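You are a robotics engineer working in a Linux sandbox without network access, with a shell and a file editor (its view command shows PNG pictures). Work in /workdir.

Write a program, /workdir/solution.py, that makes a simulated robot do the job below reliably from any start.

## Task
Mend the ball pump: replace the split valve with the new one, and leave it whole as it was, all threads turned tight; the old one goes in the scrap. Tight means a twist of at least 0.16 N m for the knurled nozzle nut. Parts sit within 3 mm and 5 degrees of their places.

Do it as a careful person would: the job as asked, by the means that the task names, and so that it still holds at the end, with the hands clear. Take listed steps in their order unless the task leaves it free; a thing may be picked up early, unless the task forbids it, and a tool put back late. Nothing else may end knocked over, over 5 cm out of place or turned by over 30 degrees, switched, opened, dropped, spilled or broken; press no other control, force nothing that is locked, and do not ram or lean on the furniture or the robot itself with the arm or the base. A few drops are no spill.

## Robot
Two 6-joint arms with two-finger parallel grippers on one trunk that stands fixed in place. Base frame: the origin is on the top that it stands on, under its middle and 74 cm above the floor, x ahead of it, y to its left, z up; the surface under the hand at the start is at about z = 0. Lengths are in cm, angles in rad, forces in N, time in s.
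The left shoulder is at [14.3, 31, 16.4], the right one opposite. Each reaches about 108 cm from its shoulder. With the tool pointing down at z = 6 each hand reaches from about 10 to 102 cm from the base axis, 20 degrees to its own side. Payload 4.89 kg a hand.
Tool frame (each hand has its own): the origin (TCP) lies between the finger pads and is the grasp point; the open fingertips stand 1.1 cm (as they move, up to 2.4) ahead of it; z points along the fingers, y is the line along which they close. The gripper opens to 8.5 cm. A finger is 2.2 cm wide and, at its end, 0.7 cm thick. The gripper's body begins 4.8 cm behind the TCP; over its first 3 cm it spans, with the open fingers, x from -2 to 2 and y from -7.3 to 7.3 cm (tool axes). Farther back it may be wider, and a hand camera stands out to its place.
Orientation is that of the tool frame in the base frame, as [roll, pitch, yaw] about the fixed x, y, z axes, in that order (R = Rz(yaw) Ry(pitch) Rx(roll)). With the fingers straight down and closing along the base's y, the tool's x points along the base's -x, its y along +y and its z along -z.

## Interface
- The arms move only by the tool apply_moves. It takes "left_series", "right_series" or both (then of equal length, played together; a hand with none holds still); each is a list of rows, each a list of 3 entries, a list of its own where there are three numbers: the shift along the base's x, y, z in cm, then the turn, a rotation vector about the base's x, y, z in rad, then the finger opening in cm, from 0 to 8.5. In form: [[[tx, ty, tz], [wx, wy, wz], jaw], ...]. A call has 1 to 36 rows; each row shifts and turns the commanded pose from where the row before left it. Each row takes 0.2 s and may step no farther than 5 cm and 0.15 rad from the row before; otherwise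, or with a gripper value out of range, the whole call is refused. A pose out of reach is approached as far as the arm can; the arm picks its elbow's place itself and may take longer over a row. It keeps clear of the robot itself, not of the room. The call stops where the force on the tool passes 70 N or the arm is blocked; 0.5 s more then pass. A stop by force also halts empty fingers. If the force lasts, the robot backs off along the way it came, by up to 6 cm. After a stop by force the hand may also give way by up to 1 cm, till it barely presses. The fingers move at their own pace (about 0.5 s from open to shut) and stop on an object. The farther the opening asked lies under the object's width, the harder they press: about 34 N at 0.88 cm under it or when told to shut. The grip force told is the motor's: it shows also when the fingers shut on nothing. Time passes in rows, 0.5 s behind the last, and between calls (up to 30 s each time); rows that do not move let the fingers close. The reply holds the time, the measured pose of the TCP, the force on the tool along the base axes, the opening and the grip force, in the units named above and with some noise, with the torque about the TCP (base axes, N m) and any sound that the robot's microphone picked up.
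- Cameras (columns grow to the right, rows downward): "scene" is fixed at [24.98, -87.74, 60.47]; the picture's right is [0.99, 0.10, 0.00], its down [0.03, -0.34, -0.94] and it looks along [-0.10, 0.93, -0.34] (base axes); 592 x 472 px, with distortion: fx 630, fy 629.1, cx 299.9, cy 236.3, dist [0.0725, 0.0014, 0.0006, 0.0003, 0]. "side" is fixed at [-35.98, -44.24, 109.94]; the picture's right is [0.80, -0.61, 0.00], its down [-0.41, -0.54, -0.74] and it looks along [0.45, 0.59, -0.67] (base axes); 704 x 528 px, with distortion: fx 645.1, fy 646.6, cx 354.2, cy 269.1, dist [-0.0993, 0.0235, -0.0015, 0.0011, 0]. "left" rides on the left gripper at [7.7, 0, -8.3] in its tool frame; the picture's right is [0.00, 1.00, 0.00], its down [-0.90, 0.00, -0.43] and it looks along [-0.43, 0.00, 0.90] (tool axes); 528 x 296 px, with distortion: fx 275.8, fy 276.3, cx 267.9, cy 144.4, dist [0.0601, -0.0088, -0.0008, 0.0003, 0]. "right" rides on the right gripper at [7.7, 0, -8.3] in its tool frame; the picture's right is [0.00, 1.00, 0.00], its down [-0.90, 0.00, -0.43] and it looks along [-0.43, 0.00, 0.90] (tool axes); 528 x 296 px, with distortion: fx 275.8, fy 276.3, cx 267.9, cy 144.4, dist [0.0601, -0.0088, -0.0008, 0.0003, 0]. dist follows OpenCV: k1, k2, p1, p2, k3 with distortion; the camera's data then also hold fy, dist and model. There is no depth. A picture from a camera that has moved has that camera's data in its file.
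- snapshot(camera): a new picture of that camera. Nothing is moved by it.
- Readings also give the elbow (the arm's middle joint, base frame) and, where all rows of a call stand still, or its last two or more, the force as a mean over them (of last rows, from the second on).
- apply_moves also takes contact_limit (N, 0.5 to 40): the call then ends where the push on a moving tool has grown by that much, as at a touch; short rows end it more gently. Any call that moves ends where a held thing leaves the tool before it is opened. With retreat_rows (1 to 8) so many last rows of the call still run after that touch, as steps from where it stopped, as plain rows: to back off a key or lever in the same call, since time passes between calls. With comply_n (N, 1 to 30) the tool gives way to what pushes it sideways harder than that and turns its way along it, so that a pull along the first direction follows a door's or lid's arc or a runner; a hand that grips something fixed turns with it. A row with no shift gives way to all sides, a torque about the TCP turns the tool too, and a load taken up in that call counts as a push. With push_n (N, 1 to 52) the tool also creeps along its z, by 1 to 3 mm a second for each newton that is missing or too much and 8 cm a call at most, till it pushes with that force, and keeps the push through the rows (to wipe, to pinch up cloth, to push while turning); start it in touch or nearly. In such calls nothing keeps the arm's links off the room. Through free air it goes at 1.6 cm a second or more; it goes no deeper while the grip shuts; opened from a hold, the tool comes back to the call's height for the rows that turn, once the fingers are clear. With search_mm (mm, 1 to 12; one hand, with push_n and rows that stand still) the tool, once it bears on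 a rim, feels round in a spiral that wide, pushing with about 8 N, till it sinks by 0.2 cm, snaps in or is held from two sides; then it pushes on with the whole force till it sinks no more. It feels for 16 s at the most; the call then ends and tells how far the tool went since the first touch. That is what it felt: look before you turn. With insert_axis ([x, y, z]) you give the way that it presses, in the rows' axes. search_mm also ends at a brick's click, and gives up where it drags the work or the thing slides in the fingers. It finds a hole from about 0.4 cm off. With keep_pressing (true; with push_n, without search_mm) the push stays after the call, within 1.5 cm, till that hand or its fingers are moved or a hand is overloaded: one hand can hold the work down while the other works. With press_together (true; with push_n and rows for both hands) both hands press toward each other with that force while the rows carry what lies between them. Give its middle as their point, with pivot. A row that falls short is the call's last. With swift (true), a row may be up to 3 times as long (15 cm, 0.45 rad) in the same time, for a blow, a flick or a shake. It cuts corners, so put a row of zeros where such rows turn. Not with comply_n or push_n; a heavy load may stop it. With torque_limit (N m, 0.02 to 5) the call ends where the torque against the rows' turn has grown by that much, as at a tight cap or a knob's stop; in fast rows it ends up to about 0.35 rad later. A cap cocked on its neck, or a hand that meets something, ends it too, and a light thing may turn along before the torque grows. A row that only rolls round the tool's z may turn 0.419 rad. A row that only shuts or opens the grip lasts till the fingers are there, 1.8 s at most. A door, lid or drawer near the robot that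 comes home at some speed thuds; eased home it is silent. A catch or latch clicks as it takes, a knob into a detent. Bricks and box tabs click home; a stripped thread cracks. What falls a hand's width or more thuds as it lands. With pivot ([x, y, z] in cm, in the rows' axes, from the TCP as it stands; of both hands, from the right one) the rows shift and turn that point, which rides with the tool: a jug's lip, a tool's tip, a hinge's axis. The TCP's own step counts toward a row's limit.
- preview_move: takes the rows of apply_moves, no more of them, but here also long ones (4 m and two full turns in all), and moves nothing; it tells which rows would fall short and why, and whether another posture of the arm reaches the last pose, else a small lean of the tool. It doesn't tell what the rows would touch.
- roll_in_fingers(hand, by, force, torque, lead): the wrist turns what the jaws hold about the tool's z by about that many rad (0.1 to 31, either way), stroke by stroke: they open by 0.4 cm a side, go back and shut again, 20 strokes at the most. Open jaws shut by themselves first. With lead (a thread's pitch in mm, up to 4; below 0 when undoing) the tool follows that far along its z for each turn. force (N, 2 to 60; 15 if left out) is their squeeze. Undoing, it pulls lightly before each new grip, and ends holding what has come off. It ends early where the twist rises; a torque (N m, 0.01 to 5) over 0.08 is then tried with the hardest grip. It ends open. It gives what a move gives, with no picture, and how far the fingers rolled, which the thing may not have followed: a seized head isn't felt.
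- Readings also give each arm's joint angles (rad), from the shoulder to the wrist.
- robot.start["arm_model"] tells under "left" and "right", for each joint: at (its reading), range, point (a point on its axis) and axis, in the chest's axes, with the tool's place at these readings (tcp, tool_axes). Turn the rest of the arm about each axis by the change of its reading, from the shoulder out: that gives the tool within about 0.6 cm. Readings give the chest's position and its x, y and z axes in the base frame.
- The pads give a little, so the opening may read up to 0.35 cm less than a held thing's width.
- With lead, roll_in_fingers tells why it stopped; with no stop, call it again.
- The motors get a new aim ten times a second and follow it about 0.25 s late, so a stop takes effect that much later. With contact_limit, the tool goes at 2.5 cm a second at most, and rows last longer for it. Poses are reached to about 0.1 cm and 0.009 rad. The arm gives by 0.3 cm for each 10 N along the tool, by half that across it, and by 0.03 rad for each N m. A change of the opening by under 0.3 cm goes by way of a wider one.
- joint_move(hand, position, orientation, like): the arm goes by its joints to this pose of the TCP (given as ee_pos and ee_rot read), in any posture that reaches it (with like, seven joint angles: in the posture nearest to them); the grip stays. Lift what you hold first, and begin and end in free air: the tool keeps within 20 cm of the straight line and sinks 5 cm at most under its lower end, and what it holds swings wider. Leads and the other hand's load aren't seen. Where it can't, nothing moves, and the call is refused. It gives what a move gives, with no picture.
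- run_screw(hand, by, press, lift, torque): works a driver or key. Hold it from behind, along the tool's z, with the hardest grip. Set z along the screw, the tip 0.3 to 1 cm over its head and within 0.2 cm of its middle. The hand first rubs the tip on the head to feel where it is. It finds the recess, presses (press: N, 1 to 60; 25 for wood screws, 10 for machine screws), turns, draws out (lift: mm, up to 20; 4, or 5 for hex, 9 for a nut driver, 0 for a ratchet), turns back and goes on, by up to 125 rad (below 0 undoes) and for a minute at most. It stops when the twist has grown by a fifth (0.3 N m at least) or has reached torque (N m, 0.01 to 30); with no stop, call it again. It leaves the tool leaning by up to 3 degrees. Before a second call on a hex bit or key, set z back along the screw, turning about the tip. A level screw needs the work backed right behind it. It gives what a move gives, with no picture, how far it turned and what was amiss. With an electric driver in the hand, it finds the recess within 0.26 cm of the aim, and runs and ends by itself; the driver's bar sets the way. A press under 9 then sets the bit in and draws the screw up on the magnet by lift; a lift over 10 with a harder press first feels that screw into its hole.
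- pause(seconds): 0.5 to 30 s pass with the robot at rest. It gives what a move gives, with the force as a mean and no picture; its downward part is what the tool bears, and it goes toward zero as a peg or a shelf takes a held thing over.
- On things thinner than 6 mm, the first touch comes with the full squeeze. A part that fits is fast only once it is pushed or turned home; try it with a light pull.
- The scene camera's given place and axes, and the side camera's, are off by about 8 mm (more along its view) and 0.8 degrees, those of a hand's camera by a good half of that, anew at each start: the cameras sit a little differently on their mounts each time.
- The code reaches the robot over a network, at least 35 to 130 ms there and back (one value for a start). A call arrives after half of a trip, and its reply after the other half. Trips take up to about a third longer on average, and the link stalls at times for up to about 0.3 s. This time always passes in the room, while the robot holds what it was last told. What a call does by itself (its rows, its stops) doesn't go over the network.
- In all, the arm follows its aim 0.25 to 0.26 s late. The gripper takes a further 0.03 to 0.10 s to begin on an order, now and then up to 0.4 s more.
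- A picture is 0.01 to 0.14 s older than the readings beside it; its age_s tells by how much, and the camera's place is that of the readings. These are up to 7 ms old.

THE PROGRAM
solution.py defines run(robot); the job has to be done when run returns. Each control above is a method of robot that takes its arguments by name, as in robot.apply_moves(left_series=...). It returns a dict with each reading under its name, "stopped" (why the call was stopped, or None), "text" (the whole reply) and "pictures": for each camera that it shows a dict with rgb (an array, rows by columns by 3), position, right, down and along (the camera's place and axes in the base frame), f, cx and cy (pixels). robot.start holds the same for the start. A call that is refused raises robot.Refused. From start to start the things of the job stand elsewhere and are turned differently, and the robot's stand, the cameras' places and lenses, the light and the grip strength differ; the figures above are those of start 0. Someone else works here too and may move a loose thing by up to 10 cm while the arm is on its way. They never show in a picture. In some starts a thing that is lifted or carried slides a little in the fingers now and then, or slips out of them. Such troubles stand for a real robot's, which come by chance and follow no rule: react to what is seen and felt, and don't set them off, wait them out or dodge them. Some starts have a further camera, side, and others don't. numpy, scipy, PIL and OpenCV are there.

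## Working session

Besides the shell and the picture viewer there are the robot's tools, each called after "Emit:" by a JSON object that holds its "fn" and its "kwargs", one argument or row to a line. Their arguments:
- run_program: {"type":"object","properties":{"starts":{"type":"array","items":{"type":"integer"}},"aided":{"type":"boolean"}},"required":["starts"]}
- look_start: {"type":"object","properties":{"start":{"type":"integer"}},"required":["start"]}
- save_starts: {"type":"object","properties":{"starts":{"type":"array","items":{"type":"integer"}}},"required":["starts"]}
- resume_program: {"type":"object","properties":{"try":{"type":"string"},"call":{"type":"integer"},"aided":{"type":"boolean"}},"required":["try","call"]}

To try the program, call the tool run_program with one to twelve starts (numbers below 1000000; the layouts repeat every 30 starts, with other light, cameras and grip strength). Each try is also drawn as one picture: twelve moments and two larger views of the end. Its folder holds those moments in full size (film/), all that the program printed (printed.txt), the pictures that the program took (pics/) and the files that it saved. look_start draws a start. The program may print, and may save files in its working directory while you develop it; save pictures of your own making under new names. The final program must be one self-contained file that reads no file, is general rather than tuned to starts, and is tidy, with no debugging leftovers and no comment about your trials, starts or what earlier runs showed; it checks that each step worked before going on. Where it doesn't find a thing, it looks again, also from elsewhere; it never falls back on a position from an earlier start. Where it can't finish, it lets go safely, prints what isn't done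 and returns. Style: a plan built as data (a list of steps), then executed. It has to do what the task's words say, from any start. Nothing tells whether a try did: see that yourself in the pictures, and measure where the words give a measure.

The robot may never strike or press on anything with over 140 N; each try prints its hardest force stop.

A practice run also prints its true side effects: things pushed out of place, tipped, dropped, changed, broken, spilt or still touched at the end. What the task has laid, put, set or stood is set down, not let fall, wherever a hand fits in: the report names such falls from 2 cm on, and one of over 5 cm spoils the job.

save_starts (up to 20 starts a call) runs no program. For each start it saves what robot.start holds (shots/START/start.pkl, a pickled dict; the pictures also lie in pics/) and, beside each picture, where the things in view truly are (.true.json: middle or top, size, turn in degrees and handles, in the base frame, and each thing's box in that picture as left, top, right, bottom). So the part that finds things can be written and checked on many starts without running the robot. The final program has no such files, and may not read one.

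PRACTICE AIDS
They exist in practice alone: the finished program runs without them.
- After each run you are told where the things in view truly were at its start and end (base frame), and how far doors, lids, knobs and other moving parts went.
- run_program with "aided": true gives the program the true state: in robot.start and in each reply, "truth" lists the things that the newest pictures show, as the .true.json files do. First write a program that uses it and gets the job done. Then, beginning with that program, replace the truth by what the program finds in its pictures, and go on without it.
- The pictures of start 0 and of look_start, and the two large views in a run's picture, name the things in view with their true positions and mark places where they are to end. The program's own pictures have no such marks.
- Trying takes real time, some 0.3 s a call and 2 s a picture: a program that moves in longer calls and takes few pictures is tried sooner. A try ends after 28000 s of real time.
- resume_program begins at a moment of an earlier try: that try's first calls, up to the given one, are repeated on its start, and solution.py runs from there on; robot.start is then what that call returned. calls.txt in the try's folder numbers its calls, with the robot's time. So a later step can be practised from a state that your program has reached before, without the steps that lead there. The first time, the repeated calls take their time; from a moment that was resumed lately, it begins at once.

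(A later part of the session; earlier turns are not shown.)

```bash
cd /workdir && sed -n 420,950p solution.py
```

```text
        foot = at_height(spot, part.seat + (lift if part is stack[-1] else 0))
        if part is NOZZLE:
            solids += NOZZLE.solids(Place(foot, UP), eye)
        elif part is NUT:
            top = foot[2] + NUT.height
            solids.append(drum(NUT, 'black', NUT.radius, foot[2], top))
            if rests_upside_down(lift):
                solids.append(drum(NOZZLE, 'brass', NUT.bore[0], top, top))
            solids.append(drum(NOZZLE, 'brass', 0.95, top, max(top, NECK_TOP + 2.25)))
            solids += NOZZLE.solids(Place(at_height(spot, NECK_TOP), UP), eye)[2:]
        else:
            solids.append(drum(part, part.material, 0.68, max(NECK_TOP, foot[2]), foot[2] + part.height - 0.07))
    return solids


def box(spot, yaw, size):
    return Block(at_height(spot, size[2] / 2), np.array(size) / 2, 0, turn(yaw * UP))


def tray_solids(x, y, yaw):
    corners = [oblong([x, y, z], yaw, TRAY_SIZE[0] - 0.2, TRAY_SIZE[1] - 0.2) for z in (0, TRAY_SIZE[2])]
    return [Solid('tray', 'red', np.vstack(corners))]


class Bench:
    """Where the things on the table were last seen."""

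    def __init__(self):
        self.plate = None     # middle and yaw of the plate that holds the pump
        self.pump = None      # the pump's axis at its top, where it has some play
        self.stack = []       # the parts on the pump, from the bottom up
        self.lift = 0.0       # how far the uppermost is over its seat
        self.loose = {}       # the places of parts that are neither on the pump nor in the hand
        self.tray = None      # middle and yaw
        self.leaflet = None   # middle of the lower edge, yaw and width
        self.covered = None   # all that was not plainly bare table at first sight
        self.clutter = None   # what stands farther from the pump than the things of the job

    def mounted(self, part):
        """The place of a part on the pump."""
        lift = self.lift if part is self.stack[-1] and self.lift > 0.2 else 0.0
        place = Place(at_height(self.pump, part.seat + lift), UP)
        return part.reversed(place) if part is NUT and rests_upside_down(lift) else place

    def places(self):
        return {**self.loose, **{part: self.mounted(part) for part in self.stack}}

    def seated(self, part):
        return part in self.stack and (part is not self.stack[-1] or self.lift < part.rest + 0.25)

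    def floor(self, p):
        """The height of what a thing at p stands on."""
        for thing, size, height in ((self.tray, TRAY_SIZE, TRAY_FLOOR), (self.plate, HOLDER_SIZE, HOLDER_SIZE[2]),
                                    (self.plate, PLATE_SIZE, PLATE_SIZE[2])):
            if thing and np.all(np.abs((p - thing[0]) @ turn(thing[1] * UP))[:2] < np.array(size[:2]) / 2):
                return height
        return 0.0

    def tall_things(self):
        blocks = list(ROBOT_BLOCKS)
        if self.plate:
            blocks += [column(self.pump, 2.2, HEAD_TOP), column(self.pump, 1.2, NECK_TOP)]
        if self.leaflet:
            edge, yaw, width = self.leaflet
            axes = turn(yaw * UP) @ turn([0, LEAFLET_LEAN, 0])
            half = np.array([4.0, width / 2, LEAFLET_LENGTH / 2])
            blocks.append(Block(edge + axes @ (half * [1, 0, 1]), half, 0, axes))
        return blocks

    def screens(self):
        """Convex bodies behind which the table cannot be seen."""
        mounted = [column(self.pump, part.radius, part.seat + part.height + 0.6) for part in self.stack]
        return [block.outline() for block in self.tall_things() + mounted]

    def low_things(self):
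        """Convex bodies on which a part may stand."""
        things = (self.plate, PLATE_SIZE), (self.plate, HOLDER_SIZE), (self.tray, TRAY_SIZE)
        return [box(*thing, size).outline() for thing, size in things if thing]

    def obstacles(self, but=None):
        blocks = self.tall_things() + ([self.clutter] if self.clutter else [])
        if self.plate:
            blocks += [box(*self.plate, PLATE_SIZE), box(*self.plate, HOLDER_SIZE)]
        if self.tray:
            middle, axes = at_height(self.tray[0], TRAY_SIZE[2] / 2), turn(self.tray[1] * UP)
            for k, side in product((0, 1), (-1, 1)):
                half = np.array(TRAY_SIZE) / 2
                centre = middle + side * (half[k] - 0.2) * axes[:, k]
                half[k] = 0.25
                blocks.append(Block(centre, half, 0, axes))
        for part, place in self.places().items():
            if part is not but:
                middle, across, up = part.middle(place), part.radius, part.height / 2
                if posture(place) == 'lying':
                    across, up = max(across, up), across
                blocks.append(column(middle, across, middle[2] + up))
        return blocks


# ---------------------------------------------------------------- seeing

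def ramp(x, zero, one):
    return np.clip((x - zero) / (one - zero), 0, 1)


def table_colour(rgb):
    """The commonest colour in the middle of a picture of the table."""
    pixels = cv2.blur(rgb, (5, 5))[20:190:2, 110:-110:2].reshape(-1, 3) + 1.0
    tint = np.log(pixels[:, [0, 2]] / pixels[:, [1]])
    centre = np.median(tint, axis=0)
    for reach in (0.1, 0.06, 0.04, 0.03, 0.03):
        near = np.linalg.norm(tint - centre, axis=1) < reach
        centre = tint[near].mean(axis=0)
    return np.median(pixels[near, 1]) * np.exp([centre[0], 0, centre[1]])


class Camera:
    """The right hand's camera: its lens, its mount on the tool and how the table looks to it."""

    def __init__(self, picture, tool):
        p, R = tool
        self.focal = np.array([picture['f'], picture['fy']])
        self.centre = np.array([picture['cx'], picture['cy']])
        self.distortion = np.array(picture['dist'], float)
        self.given = ((picture['position'] - p) @ R,
                      R.T @ np.column_stack([picture[name] for name in ('right', 'down', 'along')]))
        self.table = table_colour(picture['rgb'])
        self.correct(np.zeros(6))

    def correct(self, error):
        self.place, self.axes = self.given[0] + error[:3], self.given[1] @ turn(error[3:6])

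    def pose_to_see(self, target, distance, heading, slant):
        """The tool pose from which the target, seen at this slant from the vertical, is clear of the fingers."""
        sight = self.axes @ unit([0, -0.1, 1])
        R = pointing_down(heading, slant - np.arctan2(-sight[0], sight[2]))
        return target - R @ (self.place + distance * sight), R


class View:
    """One picture, and the means to measure in it."""

    def __init__(self, camera, rgb, tool, jaw):
        self.camera, self.rgb, self.tool = camera, rgb, tool
        self.size = rgb.shape[:2]
        self.hidden = self.cover(self.fingers(jaw))
        self.maps = {}

    @property
    def eye(self):
        return self.tool[0] + self.tool[1] @ self.camera.place

    def depth(self, points):
        return (points - self.eye) @ self.tool[1] @ self.camera.axes[:, 2]

    def project(self, points):
        q = (points - self.eye) @ self.tool[1] @ self.camera.axes
        x, y = np.moveaxis(q[..., :2] / np.maximum(q[..., 2:], 0.5), -1, 0)
        k1, k2, p1, p2, k3 = self.camera.distortion
        rr = np.minimum(x * x + y * y, 2.0)
        gain = 1 + rr * (k1 + rr * (k2 + rr * k3)) + 2 * (p1 * y + p2 * x)
        return np.stack([x * gain + p2 * rr, y * gain + p1 * rr], -1) * self.camera.focal + self.camera.centre

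    def rays(self, pixels):
        flat = (np.reshape(pixels, (-1, 1, 2)) - self.camera.centre) / self.camera.focal
        flat = cv2.undistortPoints(flat, np.eye(3), self.camera.distortion)[:, 0]
        rays = np.column_stack([flat, np.ones(len(flat))]) @ (self.tool[1] @ self.camera.axes).T
        return rays / np.linalg.norm(rays, axis=1, keepdims=True)

    def on_level(self, pixels, z):
        rays = self.rays(pixels)
        return self.eye + rays * (z - self.eye[2]) / np.minimum(rays[:, 2:], -0.05)

    def from_above(self, image, centre, z, reach, step):
        """The image laid on the level z round the centre: rows along y, columns along x."""
        ticks = np.arange(-round(reach / step), round(reach / step) + 1) * step
        grid = np.stack(np.meshgrid(centre[0] + ticks, centre[1] + ticks, [z]), -1)[:, :, 0]
        pixels = self.project(grid).astype(np.float32)
        return cv2.remap(image.astype(np.float32), pixels[..., 0], pixels[..., 1], cv2.INTER_LINEAR)

    def fingers(self, jaw):
        """Convex pieces round the gripper's pads and links."""
        tip = FINGERTIP - 1.3 * (jaw / WIDE_OPEN) ** 3
        pad = [(0.05, tip + 0.15), (0.95, tip + 0.15), (1.5, tip - 2.5), (0.05, -3)]
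        link = [(0.1, tip - 2.4), (2.9, tip - 2.6), (5.2, tip - 5.5), (5, -6), (0.1, -6)]
        p, R = self.tool
        return [p + np.array([[x, side * (jaw / 2 + y), z] for y, z in outline for x in (-1.3, 1.3)]) @ R.T
                for side in (-1, 1) for outline in (pad, link)]

    def cover(self, bodies):
        """The pixels that these convex bodies cover. What is behind the camera is cut off."""
        mask = np.zeros(self.size, np.uint8)
        for points in bodies:
            ahead = self.depth(points)[:, None] - 1
            seen = ahead[:, 0] > 0
            if seen.any():
                share = ahead[seen, None] / (ahead[seen, None] - ahead[~seen])
                cuts = points[seen, None] + share * (points[~seen] - points[seen, None])
                pixels = self.project(np.vstack([points[seen], cuts.reshape(-1, 3)]))
                cv2.fillConvexPoly(mask, cv2.convexHull(pixels.round().astype(np.int32)), 1)
        return mask > 0

    def likeness(self, material):
        """For each pixel, from 0 to 1, how much it looks like this material."""
        if material not in self.maps:
            colour = cv2.GaussianBlur((self.rgb / self.camera.table).astype(np.float32), (0, 0), 0.7) + 0.02
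            red, blue = np.log(colour[..., 0] / colour[..., 1]), np.log(colour[..., 2] / colour[..., 1])
            light = colour.max(axis=2)
            around = cv2.blur(cv2.dilate(np.minimum(light, 1), np.ones((31, 31))), (31, 31))
            shade = light / np.maximum(around, 0.5)
            dark = ramp(shade, 0.55, 0.3)
            tests = {
                'table': [ramp(abs(red), 0.09, 0.05), ramp(abs(blue + 0.04), 0.13, 0.09), ramp(light, 0.25, 0.35)],
                'green': [ramp(red, -0.2, -0.55), ramp(blue, 0.0, -0.15)],
                'red': [ramp(red, 0.25, 0.5), ramp(blue, -0.35, -0.2)],
                'blue': [ramp(blue, 0.25, 0.35), ramp(red, -0.15, -0.3)],
                'brass': [ramp(blue, -0.12, -0.34), ramp(abs(red - 0.1), 0.3, 0.17), ramp(light, 0.08, 0.16)],
                'brown': [ramp(red, 0.03, 0.11), ramp(red, 0.7, 0.55), ramp(blue, -0.03, -0.11),
                          ramp(blue + 1.2 * red, -0.28, -0.16)],
                'dark': [dark],
                'black': [dark, ramp(np.hypot(red, blue), 0.5, 0.3)],
                'sheen': [ramp(shade, 0.85, 0.7), ramp(blue - red, 0.06, 0.12), ramp(np.hypot(red, blue), 0.25, 0.19)],
            }
            self.maps = {name: np.prod(factors, axis=0) for name, factors in tests.items()}
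            self.maps['hole'] = np.ones(self.size)
            self.maps['black'] = np.maximum(self.maps['black'], self.maps['sheen'])
            self.maps['brass'] = np.maximum(self.maps['brass'], 0.6 * ramp(light, 1.15, 1.35) * (blue < -0.03))
        return self.maps[material]

    def blobs(self, material, hidden):
        """The patches of this material: their pixels, as columns and rows."""
        mask = ((self.likeness(material) > 0.5) & ~self.hidden & ~hidden).astype(np.uint8)
        mask = cv2.morphologyEx(mask, cv2.MORPH_CLOSE, np.ones((3, 3)))
        count, labels, stats, _ = cv2.connectedComponentsWithStats(mask)
        return [np.argwhere(labels == k)[:, ::-1] for k in range(1, count) if stats[k, cv2.CC_STAT_AREA] >= 12]


class Canvas:
    """The piece of a view round a thing, on which models of the thing are painted and compared."""

    def __init__(self, view, solids, margin, hidden=False):
        self.view = view
        points = np.vstack([solid.points for solid in solids])
        pixels = view.project(points)
        border = margin * view.camera.focal[0] / np.linalg.norm(points.mean(axis=0) - view.eye) + 3
        last = np.array(view.size[::-1])
        self.corner = np.clip(pixels.min(axis=0) - border, 0, last - 2).astype(int)
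        far = np.clip(pixels.max(axis=0) + border, self.corner + 2, last).astype(int)
        self.window = np.s_[self.corner[1]:far[1], self.corner[0]:far[0]]
        self.zoom = int(np.clip(300 // (far - self.corner).max(), 1, 5))
        self.open = self.enlarged(~(view.hidden | hidden))
        self.votes = {}

    def enlarged(self, image):
        return cv2.resize(image[self.window].astype(np.float32), None, fx=self.zoom, fy=self.zoom)

    def paint(self, solids):
        """For each pixel the number, from 1 on, of the solid that shows there."""
        labels = np.zeros(self.open.shape, np.uint8)
        for number, solid in enumerate(solids, 1):
            pixels = (self.view.project(solid.points) - self.corner + 0.5) * self.zoom - 0.5
            pixels = np.clip(16 * pixels, -1e6, 1e6).round().astype(np.int32)
            if solid.material == 'hole':
                ends = [cv2.fillConvexPoly(np.zeros_like(labels), end, 1, shift=4) for end in np.split(pixels, 2)]
                labels[(ends[0] & ends[1]) > 0] = number
            else:
                cv2.fillConvexPoly(labels, cv2.convexHull(pixels), number, shift=4)
        return labels

    def balance(self, solids, owner=None):
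        """The pixels that agree with the model less those that don't; of all solids, or of one owner's."""
        labels, total = self.paint(solids), 0.0
        for number, solid in enumerate(solids, 1):
            if owner in (None, solid.owner):
                if solid.material not in self.votes:
                    self.votes[solid.material] = (2 * self.enlarged(self.view.likeness(solid.material)) - 1) * self.open
                mask = cv2.compare(labels, number, cv2.CMP_EQ)
                total += cv2.countNonZero(mask) * cv2.mean(self.votes[solid.material], mask)[0]
        return total / self.zoom ** 2

    def agreement(self, solids, owner=None):
        """From -1 to 1: how well the picture bears the model out."""
        painted = np.isin(self.paint(solids), [k for k, solid in enumerate(solids, 1) if owner in (None, solid.owner)])
        seen = max(self.open[painted].sum(), 0.6 * painted.sum(), 20 * self.zoom ** 2)
        return self.balance(solids, owner) * self.zoom ** 2 / seen

    def fit(self, model, guess, steps, halvings=5):
        """The parameters near the guess at which the model matches best."""
        best, steps = np.array(guess, float), np.array(steps, float)
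        top = self.balance(model(best))
        moves = [np.array(move) for move in product((0, -1, 1), repeat=len(best)) if 0 < np.abs(move).sum() <= 2]
        for _ in range(halvings):
            for _ in range(6):
                scores = [self.balance(model(best + move * steps)) for move in moves]
                if max(scores) <= top:
                    break
                best, top = best + moves[np.argmax(scores)] * steps, max(scores)
            steps /= 2
        return best


def find_screws(view, centre, yaws, reach):
    """The holder plate's middle and yaw as this view has them, and its four screws' pixels (NaN if not seen)."""
    step, height = 0.06, SCREW_SPACING[2]
    ticks = np.arange(-11, 12) * step
    spot = ramp(np.hypot(*np.meshgrid(ticks, ticks)), 0.48, 0.36).astype(np.float32)
    light = view.from_above(view.rgb[..., :2].mean(axis=2), centre, height, reach + 8.5, step)
    light += np.random.default_rng(0).normal(0, 4, light.shape).astype(np.float32)
    match = cv2.matchTemplate(light, spot, cv2.TM_CCOEFF_NORMED)
    middle, span = len(match) // 2, round(reach / step)
    wide = cv2.dilate(np.maximum(match, 0), np.ones((5, 5))) ** 2

    def window(image, offset, half):
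        x, y = (offset[:2] / step).round().astype(int) + middle
        return image[y - half:y + half + 1, x - half:x + half + 1]

    sums = [sum(window(wide, corner, span) for corner in oblong(np.zeros(3), yaw, *SCREW_SPACING[:2])) for yaw in yaws]
    k, row, column_ = np.unravel_index(np.argmax(sums), np.shape(sums))
    shift = np.array([column_ - span, row - span, 0]) * step
    pixels = np.full((4, 2), np.nan)
    for i, corner in enumerate(oblong(shift, yaws[k], *SCREW_SPACING[:2])):
        patch = window(match, corner, 7)
        if patch.max() > 0.65:
            weights = np.maximum(patch - 0.8 * patch.max(), 0)
            offset = [(weights.sum(axis=a) * np.arange(-7, 8)).sum() / weights.sum() for a in (0, 1)]
            point = at_height(centre[:2] + ((corner[:2] / step).round() + offset) * step, height)
            pixels[i] = view.project(point)
    return at_height(centre, 0) + shift, yaws[k], pixels


def calibrate(camera, sightings, centre, yaw):
    """Corrects the camera's mount so that all sightings of the screws agree.

    Returns the plate's middle and yaw, and the typical miss in pixels."""
    def misses(x):
        camera.correct(x)
        screws = oblong([x[6], x[7], SCREW_SPACING[2] + x[9]], x[8], *SCREW_SPACING[:2])
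        seen = np.concatenate([(view.project(screws) - pixels).ravel() for view, pixels in sightings])
        return np.concatenate([seen[np.isfinite(seen)], 0.4 * x[:3], 25 * x[3:6], 3 * x[9:]])

    x = np.r_[np.zeros(6), centre[:2], yaw, 0]
    for scale in (2.0, 0.4):
        x = least_squares(misses, x, loss='cauchy', f_scale=scale).x
    return at_height(x[6:8], 0), x[8], np.median(np.abs(misses(x)[:-7]))


def points_in_space(views):
    """The points on which the features of two views agree."""
    sift, features, points = cv2.SIFT_create(contrastThreshold=0.02), [], [np.zeros((0, 3))]
    for view in views:
        grey = cv2.GaussianBlur(view.rgb[..., 1], (0, 0), 0.6) / view.camera.table[1]
        grey = np.clip(200 * np.sqrt(grey), 0, 255).astype(np.uint8)
        keys, looks = sift.detectAndCompute(grey, (~view.hidden).astype(np.uint8))
        if len(keys) > 1:
            looks = np.sqrt(looks / looks.sum(axis=1)[:, None])
            features.append((view.eye, view.rays([key.pt for key in keys]), looks))
    for (eye, rays, looks), (other_eye, other_rays, other_looks) in combinations(features, 2):
        distance = np.sqrt(np.maximum(2 - 2 * looks @ other_looks.T, 0))
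        nearest = np.sort(distance, axis=1)
        clear = nearest[:, 0] < 0.85 * nearest[:, 1]
        a, b, base = rays[clear], other_rays[distance.argmin(axis=1)[clear]], other_eye - eye
        normal = np.cross(a, b)
        angle = np.maximum(np.linalg.norm(normal, axis=1), 1e-6)
        depth = (np.cross(base, b) * normal).sum(axis=1) / angle ** 2
        met = (angle > 0.15) & (depth > 5) & (np.abs(normal @ base) / angle < 0.004 * depth)
        points.append(eye + a[met] * depth[met, None])
    return np.vstack(points)


def find_leaflet(points, pump):
    """The leaflet as the slanted plane that holds most points: its lower edge's middle, yaw and width at the most."""
    far = np.hypot(*(points - pump)[:, :2].T)
    points = points[(points[:, 2] > 1.5) & (points[:, 2] < 27) & (far > 9) & (far < 48)]
    best = 12, None, None
    for yaw in np.arange(0, 2 * np.pi, 0.015):
        edge = points @ (level(yaw) - np.tan(LEAFLET_LEAN) * UP)
        together = np.abs(edge[:, None] - edge) < 0.4
        counts = together.sum(axis=1) * (edge > pump @ level(yaw))
        if counts.max(initial=0) > best[0]:
            best = counts.max(), yaw, points[together[counts.argmax()]]
    _, yaw, sheet = best
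    if sheet is None:
        return None
    edge = np.median(sheet @ (level(yaw) - np.tan(LEAFLET_LEAN) * UP))
    left, right = np.percentile(sheet @ level(yaw + np.pi / 2), [2, 98])
    width = max(LEAFLET_WIDTH, 2 * LEAFLET_WIDTH - (right - left))
    return edge * level(yaw) + (left + right) / 2 * level(yaw + np.pi / 2), yaw, width


def map_table(views, centre):
    """What covers the table round the centre, and what of that is too far away to belong to the job."""
    bare = sum(view.from_above(view.likeness('table') * ~view.hidden, centre, 0, Patches.REACH, Patches.STEP) > 0.5
               for view in views)
    ticks = np.linspace(-Patches.REACH, Patches.REACH, len(bare))
    near = np.hypot(*np.meshgrid(ticks, ticks)) < WORKING_RANGE
    return Patches(centre, bare >= 2), Patches(centre, (bare >= 1) | near)


def find_plate(view, bench):
    """The middle and yaw of the plate under the pump: a blue patch with four screws round it."""
    for pixels in sorted(view.blobs('blue', view.cover(bench.screens())), key=len, reverse=True)[:8]:
        guess = view.on_level(pixels.mean(axis=0), HOLDER_SIZE[2])[0]
        middle, yaw, screws = find_screws(view, guess, np.arange(0, np.pi, 0.035), 4.5)
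        if np.isfinite(screws).all() and view.from_above(view.likeness('table'), middle, 1, 2.5, 0.5).mean() < 0.5:
            return middle, yaw
    return None


def find_tray(view, bench, held=()):
    """The middle and yaw of the scrap tray."""
    hidden = view.cover(bench.screens() + list(held))
    for pixels in sorted(view.blobs('red', hidden), key=len, reverse=True)[:3]:
        (x, y), sides, angle = cv2.minAreaRect(view.on_level(pixels, 2.0)[:, :2].astype(np.float32))
        if 6 < min(sides) and 9 < max(sides) < 18:
            guess = [x, y, np.radians(angle) + (np.pi / 2 if sides[0] < sides[1] else 0)]
            canvas = Canvas(view, tray_solids(*guess), 3, hidden)
            x, y, yaw = canvas.fit(lambda q: tray_solids(*q), guess, [0.8, 0.8, 0.15], 4)
            if canvas.agreement(tray_solids(x, y, yaw)) > 0.7:
                return np.array([x, y, 0]), yaw
    return None


def refit(canvas, part, place, halvings=5):
    """The place near this one, in the same posture, at which the part best matches the picture."""
    lying = posture(place) == 'lying'

    def moved(x):
        swing, middle = turn(x[2] * UP) if lying else np.eye(3), part.middle(place)
        return Place(middle + at_height(x, 0) + swing @ (place.foot - middle), swing @ place.axis)

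    steps = [0.3, 0.3, 0.2] if lying else [0.3, 0.3]
    return moved(canvas.fit(lambda x: part.solids(moved(x), canvas.view.eye), np.zeros(len(steps)), steps, halvings))


def check_place(view, bench, part, place):
    """The part's exact place if it is still about there."""
    canvases = [Canvas(view, part.solids(place, view.eye), 1.5, view.cover(bodies)) for bodies in (bench.screens(), [])]
    place = refit(canvases[0], part, place)
    return place if any(canvas.agreement(part.solids(place, view.eye)) > 0.45 for canvas in canvases) else None


def shows_dimple(view, place):
    """Whether the upper end of a standing valve is darker in its middle, as only its top is."""
    top = place.foot + NEW_VALVE.height * UP
    face = np.log(view.from_above(view.rgb.mean(axis=2), top, top[2], 0.6, 0.04) + 4)
    ticks = np.arange(-15, 16) * 0.04
    radii = [np.hypot(*np.meshgrid(ticks - x, ticks - y)) for x, y in product(ticks[12:19:2], repeat=2)]
    return max(np.median(face[(r > 0.33) & (r < 0.47)]) - face[r < 0.24].mean() for r in radii) > 0.12


def stands_free(view, bench, part, place):
    """From 0 to 1: how much of what shows round the place is table."""
    scale = view.camera.focal[0] / np.linalg.norm(place.foot - view.eye)
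    away = cv2.distanceTransform((~view.cover([part.outline(place)])).astype(np.uint8), cv2.DIST_L2, 3) / scale
    ring = (away > 0.4) & (away < 2.5) & ~view.hidden & ~view.cover(bench.screens() + bench.low_things())
    return (view.likeness('table')[ring].sum() + 5) / (ring.sum() + 5)


def sight_part(view, bench, part, centre, reach):
    """Where the picture may show the loose part, within reach of the centre: each place with its certainty."""
    hidden, sightings = view.cover(bench.screens()), []
    for pixels in view.blobs(part.material, hidden):
        spot = view.on_level(pixels.mean(axis=0), 1.1)[0]
        size = len(pixels) * (view.depth(spot) / view.camera.focal[0]) ** 2 / (2 * part.radius * part.height)
        if not 0.25 < size < 3 or apart(spot, centre) > reach:
            continue
        floor = bench.floor(spot)
        spot = view.on_level(pixels.mean(axis=0), floor + 1.1)[0]
        yaws = np.arange(0, 2 * np.pi if part.droop else np.pi, np.pi / 4)
        places = [Place(at_height(spot, floor), UP)] + [part.lying(spot, yaw, floor) for yaw in yaws]
        canvas = Canvas(view, part.solids(places[0], view.eye), 3, hidden)

        def merit(place):
            return canvas.balance(part.solids(place, view.eye))

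        lying = max((refit(canvas, part, place, 1) for place in places[1:]), key=merit)
        place = max(refit(canvas, part, places[0]), refit(canvas, part, lying), key=merit)
        sightings.append((min(canvas.agreement(part.solids(place, view.eye)), merit(place) / len(pixels)), place))
    return sightings


def agreed_place(part, first, second):
    """The place on which two sightings agree, if any. The part may have come to rest on top of something."""
    middles = [part.middle(place) for _, place in (first, second)]
    slopes = [(view.eye - middle) / (view.eye - middle)[2] for (view, _), middle in zip((first, second), middles)]
    miss, spread, place = middles[0] - middles[1], slopes[1] - slopes[0], second[1]
    higher = miss @ spread / (spread @ spread + 0.003)
    if abs(place.axis @ first[1].axis) < 0.9:
        return None
    if 1.2 < higher < 4 and np.linalg.norm(miss - higher * spread) < 0.3:
        return Place(place.foot + higher * slopes[1], place.axis)
    return place if apart(*middles) < 0.7 else None


def leads_in(views, bench, part, reach):
    """The places round the pump at which these distant views may show the part, the likeliest first."""
    leads = [(certainty * ramp(stands_free(view, bench, part, place), 0.55, 0.85), place)
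             for view in views for certainty, place in sight_part(view, bench, part, bench.pump, reach)]
    return [place for certainty, place in sorted(leads, key=lambda lead: -lead[0]) if certainty > 0.25]


def sight_pump(view, bench, stack, held=()):
    """For this stack of parts: the pump's axis, the uppermost part's lift and the certainty."""
    def model(x):
        return pump_solids(x, bench.plate[1], stack, view.eye, x[2] if len(x) > 2 else 0)

    hidden = cv2.dilate(view.cover(held).astype(np.uint8), np.ones((5, 5))) > 0
    guess = list(bench.pump[:2]) + ([0.2] if stack and not held else [])
    canvas = Canvas(view, model(guess), 1.6, hidden)
    x = canvas.fit(model, guess, [0.2, 0.2, 0.4][:len(guess)])
    certainty = canvas.agreement(model(x), stack[-1] if stack else 'neck')
    if not stack and not held:
        certainty = min(certainty, canvas.agreement(model(x), 'bore'))
    return at_height(x, 0), x[2] if len(x) > 2 else 0.0, certainty


def nozzle_lift(view, bench):
    """How far the nozzle's stem and tip stand over their usual height."""
    def model(x):
        return NOZZLE.solids(Place(at_height(bench.pump, NOZZLE.seat + x[0]), UP), view.eye)[2:]

    canvas = Canvas(view, model([1]), 2)
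    return max((canvas.fit(model, [lift], [0.3], 3) for lift in (0, 2)), key=lambda x: canvas.balance(model(x)))[0]


def is_bare(view, spot, held):
    """Whether nothing but table shows round the spot."""
    seen = view.cover([circle(spot, UP, 2.5)]) & ~view.hidden
    seen &= cv2.dilate(view.cover(held).astype(np.uint8), np.ones((9, 9))) == 0
    things = np.max([view.likeness(material) for material in ('green', 'red', 'brass', 'brown', 'black')], axis=0)
    return (things[seen] > 0.6).sum() <= 0.08 * seen.sum()
```

```bash
cd /workdir && sed -n 950,1330p solution.py
```

```text
    return (things[seen] > 0.6).sum() <= 0.08 * seen.sum()


# ---------------------------------------------------------------- grasps

Option = namedtuple('Option', 'cost stops jaw')  # the hand comes down onto the first stop, then goes on
HEADINGS = np.pi / 2 + np.arange(-12, 12) * np.pi / 12
LEANS = 0, 0.1, -0.1, 0.2, -0.2, 0.3, -0.3, 0.4, -0.4, 0.6, -0.6, 0.8, -0.8, -1.0
PAD_HALF_WIDTH, PAD_CLEARANCE = 1.1, 0.17
RIGHTING_LEAN = -0.87
SQUEEZE = 1.0
AT_EASE = np.array([38.0, -2.0, 42.0]), pointing_down(1.9, -0.1)


def grasp(part, place, heading, lean=0.0, shift=0.0, rise=0.0):
    """The tool pose that holds the part, the pads clear of what it rests on.

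    The pads are shifted sideways by `shift`. On a lying part the heading counts from the part's axis,
    and the fingertips may stay higher by `rise`."""
    lying = posture(place) == 'lying'
    heading += yaw_of(place.axis) if lying else 0
    R = pointing_down(heading, lean)
    dip = PAD_HALF_WIDTH * abs(np.sin(lean))
    if lying:
        along = part.height / 2
        if not by_its_ends(place.axis @ R):
            along = min(along, 1.0 if lean <= RIGHTING_LEAN + 0.15 else 1.55)
        tip = at_height(place.foot + along * place.axis, place.foot[2] - part.radius + PAD_CLEARANCE + max(dip, rise))
    else:
        tip = part.middle(place) + (part.grip - part.height / 2) * UP
        tip = tip + R[:, 0] * max(0, PAD_CLEARANCE + dip - part.grip) / (R[2, 0] if dip else 1)
    return tip + shift * level(heading) - FINGERTIP * R[:, 2], R


def ways_to_grasp(part, place):
    """The grasps with their costs and the jaw's extra width. Those from which the part can be stood up cost least."""
    if posture(place) == 'lying':
        righting, rises = [0.0], (0, part.radius - 0.55)
        headings = [(4, side + skew, abs(skew)) for side in (0, np.pi) for skew in (0, 0.25, -0.25, 0.5, -0.5)]
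        headings += [(6, np.pi / 2, 0), (6, -np.pi / 2, 0)]
    else:
        righting, rises = HEADINGS if posture(place) == 'inverted' else [], [0]
        headings = [(4 * (posture(place) == 'inverted'), heading, 0) for heading in HEADINGS]
    ways = []
    for (cost, heading, skew), lean, shift, rise in product(headings, LEANS, (0, 0.6, -0.6), rises):
        cost += 3 * abs(lean) + 12 * skew + 6 * abs(shift) + 3 * bool(rise)
        ways.append((cost, 2.4 * skew, (heading, lean, shift, rise)))
    if part is not OLD_VALVE:
        ways += [(0, 0, (heading, RIGHTING_LEAN + more)) for heading in righting for more in (0, 0.08)]
    return ways


# ---------------------------------------------------------------- the work

class Work:
    """The right hand with its camera, and what it can do at the bench."""

    def __init__(self, robot):
        self.robot, self.bench = robot, Bench()
        self.hand, self.left = Hand(robot, 'right'), Hand(robot, 'left')
        self.camera = None
        self.chosen = None        # where the hand was last to go
        self.shunned = []         # such poses that have led to nothing
        self.held = None          # the part in the fingers
        self.hold = None          # its place in the tool's frame
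        self.parked = self.surveyed = self.scrapped = self.tight = self.scrap_checked = False

    # ---- moving

    def held_place(self, pose):
        p, R = pose
        return Place(p + R @ self.hold.foot, R @ self.hold.axis)

    def room(self, pose, jaw, blocks):
        """How clear the gripper and arm are of these obstacles and of the table."""
        body = body_balls(*pose, jaw)
        return min(gap(body, blocks), (body[:, 2] - body[:, 3]).min() + 1, 3 * gap(finger_balls(*pose, jaw), blocks))

    def route(self, goal):
        """The poses on the way to the goal: up, across at the lowest clear height, and down."""
        start, blocks = self.hand.aim, self.bench.obstacles()

        def leg(a, b, step=3.0):
            still = np.abs(b[0] - a[0]).sum() + np.abs(b[1] - a[1]).sum() < 0.01
            return [] if still else [within_reach(pose) for pose in poses_along(a, b, step, eased=True)]

        def crossing(height):
            return [(at_height(p, height), R) for p, R in (start, goal)]

        def is_clear(pose):
            if self.held:
                foot, axis = self.held_place(pose)
                balls = np.array([[*(foot + h * axis), self.held.radius] for h in (0.5, self.held.height - 0.5)])
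                if gap(balls, blocks) < 1.2 or balls[:, 2].min() < 3:
                    return False
            return self.room(pose, self.hand.jaw, blocks) > 1.2

        lowest = max(start[0][2], goal[0][2])
        heights = [lowest] + [z for z in (8, 11, 15, 20, 25, 29, 34, 40) if z > lowest]
        height = next((z for z in heights if all(map(is_clear, leg(*crossing(z), 2)))), heights[-1])
        over_start, over_goal = crossing(height)
        return leg(start, over_start) + leg(over_start, over_goal) + leg(over_goal, goal)

    def go(self, goal):
        self.confirm(self.hand.follow(self.route(goal)))

    def rise(self, height):
        self.move(*within_reach(raised(self.hand.aim, height)), step=1.5)

    def move(self, p, R=None, **options):
        self.confirm(self.hand.move(p, R, **options))

    def touch_down(self, z, limit=3):
        """Sinks gently to the height z at the most. Tells whether something stopped it."""
        self.hand.move(at_height(self.hand.aim[0], z), step=0.15, contact_limit=limit)
        self.confirm()
        return bool(self.hand.stopped)

    def confirm(self, arrived=True):
        """Makes sure that the held part is still there and that the hand got where it was sent."""
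        if self.held and ('left the tool' in self.hand.stopped
                          or self.hand.reading('width') < self.held.widths(self.hold.axis)[0] - 0.45):
            part, self.held = self.held, None
            raise Setback(f'the {part.name} has slipped out of the fingers')
        if not arrived:
            raise Setback(f'the hand did not get where it was sent ({self.hand.stopped or "out of reach"})')

    def room_for(self, option, blocks):
        """The least clearance on the option's way; the count ends as soon as there is none."""
        stops, least = option.stops, np.inf
        poses = [within_reach(raised(stops[0], z)) for z in (9, 6, 3)] + [stops[0]]
        poses += [pose for a, b in zip(stops, stops[1:]) for pose in poses_along(a, b, 2.7)]
        for pose in reversed(poses):
            if abs(wrist_roll(*pose)) > ROLL_LIMIT or np.linalg.norm(arm_span(*pose)) > STRETCH_LIMIT + 0.1:
                return 0
            least = min(least, self.room(pose, option.jaw, blocks))
            if least < 0:
                break
        return least

    def choose(self, options, but=None):
        """The index of the option with the best mix of low cost and clearance that the arm can reach."""
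        blocks, ranked = self.bench.obstacles(but), []
        costs = [option.cost + 5 * sum(alike(option.stops[-1], pose) for pose in self.shunned) for option in options]
        for index in np.argsort(costs, kind='stable'):
            if sum(merit < costs[index] - 2.5 for merit, _ in ranked) >= 12:
                break
            room = self.room_for(options[index], blocks)
            if room > 0.25:
                ranked.append((costs[index] - min(room, 2.5) + 0.12 * abs(wrist_roll(*options[index].stops[0])), index))
        for _, index in sorted(ranked)[:15]:
            stops = options[index].stops
            poses = self.route(stops[0]) + [pose for a, b in zip(stops, stops[1:]) for pose in poses_along(a, b)]
            if self.hand.can_follow(poses):
                self.chosen = stops[-1]
                return index
        raise Setback('there is no room for the hand')

    def shun_last_choice(self):
        if self.chosen:
            self.shunned.append(self.chosen)
            self.chosen = None

    # ---- looking

    def look(self):
        picture = self.robot.snapshot(camera='right')['pictures']['right']
        self.camera = self.camera or Camera(picture, self.hand.pose)
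        return View(self.camera, picture['rgb'], self.hand.pose, float(self.hand.reading('width')))

    def look_at(self, target, distance, slant, heading=None, but=None):
        """A picture of the target from about this distance, slant from the vertical and heading."""
        if not self.held:
            self.hand.jaw = 6.0
        options, blocks = [], self.bench.obstacles(but)
        for facing, more, steeper in product(HEADINGS[::2], (0, 7, 16), (0, 0.25, -0.3)):
            p, R = self.camera.pose_to_see(target, distance + more, facing, slant - steeper)
            cost = 0.25 * more + 8 * abs(steeper)
            if heading is not None:
                cost += 3 * abs((facing - heading + np.pi) % (2 * np.pi) - np.pi)
            sight = unit(p + R @ self.camera.place - target)
            if distance > 25 or gap(np.array([[*(target + k * sight), 0] for k in range(4, distance)]), blocks) > 0:
                options.append(Option(cost, [(p, R)], self.hand.jaw))
        self.go(options[self.choose(options, but)].stops[0])
        return self.look()

    def inspect(self):
        """Sees what is on the pump and how high it sits."""
        bench = self.bench
        valve = [part for part in bench.stack if part in (OLD_VALVE, NEW_VALVE)]
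        stacks = [valve + [NOZZLE, NUT], [OLD_VALVE], [NEW_VALVE], valve + [NOZZLE], []]
        for heading in (np.pi / 2, np.pi, 0):
            known, bench.stack = bench.stack, valve + [NOZZLE, NUT]
            try:
                view = self.look_at(at_height(bench.pump, 16), 19, 0.7, heading)
            finally:
                bench.stack = known
            for stack in stacks:
                pump, lift, certainty = sight_pump(view, bench, stack)
                if certainty > 0.5 and -0.5 < lift < 2.6 and apart(pump, bench.plate[0]) < 1.5:
                    bench.pump, bench.stack, bench.lift = pump, stack, lift
                    bench.loose = {part: place for part, place in bench.loose.items() if part not in stack}
                    return
        raise Setback('the top of the pump does not look as it should')

    def sweep(self):
        """Pictures of the whole table, one after another, from several sides."""
        middle = self.bench.plate[0]
        for x, y, heading in ((0, -10, 0), (0, 4, np.pi), (0, -8, np.pi / 2), (-8, 8, np.pi), (8, 14, 0),
                              (0, 12, -np.pi / 2), (4, -28, 0), (22, -22, np.pi / 2), (14, 0, 0), (-14, -8, np.pi / 2)):
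            try:
                yield self.look_at(middle + [x, y, 0], 40, 0.35, heading)
            except Setback:
                continue

    def look_closely(self, part, spot):
        """Two sightings (view and place) of the part near the spot, from different sides, that agree."""
        heading, before, misses = None, None, 0
        for _ in range(5):
            try:
                view = self.look_at(at_height(spot, 1.2), 21, 0.37, heading, but=part)
            except Setback:
                break
            heading = yaw_of(-view.tool[1][:, 0])
            heading += 1.3 if wrist_roll(*view.tool) > 0 else -1.3
            certainty, place = max(sight_part(view, self.bench, part, spot, 12), key=lambda s: s[0], default=(0, None))
            if certainty > 0.45:
                agreed = before and agreed_place(part, before, (view, place))
                if agreed:
                    return [before, (view, agreed)]
                before, spot = (view, place), part.middle(place)
            else:
                misses += 1
                if misses == 2:
                    break
        return []

    def find(self, part):
        """Looks for a loose part where it was last seen, then round the pump, then wherever it may have rolled."""
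        last, views, tried = self.bench.loose.pop(part, None), [], []

        def leads():
            for view in self.sweep():
                views.append(view)
                yield from leads_in([view], self.bench, part, WORKING_RANGE)[:2]
            yield from leads_in(views, self.bench, part, ROLLING_RANGE)[:12]

        for lead in chain([last] if last else [], leads()):
            spot = part.middle(lead)
            if any(apart(spot, other) < 2 for other in tried):
                continue
            if lead is not last:
                tried.append(spot)
            sightings = self.look_closely(part, spot)
            if sightings:
                place = sightings[-1][1]
                if part is NEW_VALVE and posture(place) == 'upright':
                    wrong_way = not any(shows_dimple(*sighting) for sighting in sightings)
                else:  # where the ends look alike, it is taken to point as it did
                    wrong_way = last and part is not NOZZLE and place.axis @ last.axis < -0.7
                self.bench.loose[part] = part.reversed(place) if wrong_way else place
                return self.bench.loose[part]
        raise Setback(f'the {part.name} is nowhere to be seen')

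    def find_tray(self):
        def views():
            if self.bench.tray:
                yield self.look_at(self.bench.tray[0], 33, 0.2)
            yield from self.sweep()

        for view in views():
            tray = find_tray(view, self.bench, self.held_outline(view))
            if tray:
                self.bench.tray = tray
                return
        raise Setback('the scrap tray is nowhere to be seen')

    def held_outline(self, view):
        return [self.held.outline(self.held_place(view.tool))] if self.held else []

    def check_hold(self):
        """Takes a picture and sees how far the held part has slid along the fingers."""
        view = self.look()
        place, along = self.held_place(view.tool), view.tool[1][:, 2]

        def model(x):
            return self.held.solids(Place(place.foot + x[0] * along, place.axis), view.eye)

        canvas = Canvas(view, model([0]), 1.3)
        slide = canvas.fit(model, [0], [0.4])
        if canvas.agreement(model(slide)) > 0.25 and abs(slide[0]) < 1.8:
            self.hold = Place(self.hold.foot + slide[0] * UP, self.hold.axis)
        return view

    # ---- handling

    def close_on(self, part, place):
        """Grips the part. The pads centre it and square it up."""
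        p, R = self.hand.pose
        axis = place.axis @ R
        width, widest = part.widths(axis)
        self.hand.set_jaw(width - SQUEEZE)
        if not width - 0.35 < self.hand.reading('width') < widest + 0.3:
            raise Setback(f'the fingers have not closed on the {part.name}')
        p, R = self.hand.pose
        axis = unit(axis * ([0, 1, 0] if by_its_ends(axis) else [1, 0, 1]))
        self.held, self.hold = part, Place((part.middle(place) - p) @ R * [1, 0, 1] - part.height / 2 * axis, axis)

    def let_go(self):
        """Opens the fingers a little and lifts them clear."""
        width = self.held.widths(self.hold.axis)[1] if self.held else self.hand.reading('width')
        self.held = None
        self.hand.set_jaw(width + 1.0)
        self.rise(6)

    def reach_on_pump(self, part):
        """Brings the open fingers round the uppermost part on the pump. Returns that part's place."""
        bench = self.bench
        place = bench.mounted(part)
        self.hand.jaw = 2 * part.radius + 1.8
        poses = [grasp(part, place, heading) for heading in HEADINGS]
        index = self.choose([Option(0, [pose], self.hand.jaw) for pose in poses], part)
        self.go(raised(poses[index], 4.5))
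        pump, _, certainty = sight_pump(self.look(), bench, bench.stack)
        if certainty < 0.4:
            raise Setback(f'the {part.name} is not seen on the pump')
        bench.pump = pump
        place = bench.mounted(part)
        pose = grasp(part, place, HEADINGS[index])
        self.move(*raised(pose, 2.2))
        self.move(*pose, step=0.4, contact_limit=8)
        return place

    def unscrew(self):
        """Turns the nut off its thread and takes it. The pump is loose in its holder: it must not rise too."""
        hand, turned = self.hand, 0.0
        place = Place(at_height(self.bench.pump, NUT.seat + NUT.rest), UP)
        p, R = grasp(NUT, place, yaw_of(-hand.aim[1][:, 0]))
        caught = self.bench.lift > NUT.rest / 3
        for _ in range(6):
            if caught:  # on the very start of the thread, it has to go in a little before it turns back
                hand.roll(by=2.5, lead=PITCH_MM, force=30, torque=TIGHT_TWIST)
            turned += hand.roll(by=-12, force=30)
            caught = bool(hand.stopped)
            if caught or turned < THREAD_ANGLE + 4:
                continue
            self.move(p, R)
            hand.set_jaw(NUT.width - SQUEEZE)
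            self.move(p + 0.8 * UP, step=0.3)
            if nozzle_lift(self.look(), self.bench) < 0.3:
                self.close_on(NUT, Place(place.foot + 0.8 * UP, UP))
                return
            self.move(p, step=0.2)
            hand.set_jaw(NUT.width + 1.8)
            caught = True
        raise Setback('the nut does not come off')

    def take_off(self, part):
        place = self.reach_on_pump(part)
        if part is NUT and self.bench.seated(NUT):
            self.unscrew()
        else:
            self.close_on(part, place)
        self.bench.stack.remove(part)
        self.bench.lift = 0.0
        self.rise(self.pump_top() + 1.5 - self.held.outline(self.held_place(self.hand.aim))[:, 2].min())

    def pump_top(self):
        return max([NECK_TOP] + [part.seat + part.height for part in self.bench.stack])

    def pick_up(self, part):
        """Takes a loose part, after a last look from close by."""
        for _ in range(4):
            place, ways, options = self.find(part), [], []
            for cost, extra, way in ways_to_grasp(part, place):
                pose = grasp(part, place, *way)
                for margin in (1.8, 0.8):
                    jaw = part.widths(place.axis @ pose[1])[1] + extra + margin
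                    ways.append(way)
                    options.append(Option(cost + 1.8 - margin, [backed(pose, 8), pose], jaw))
            index = self.choose(options, part)
```

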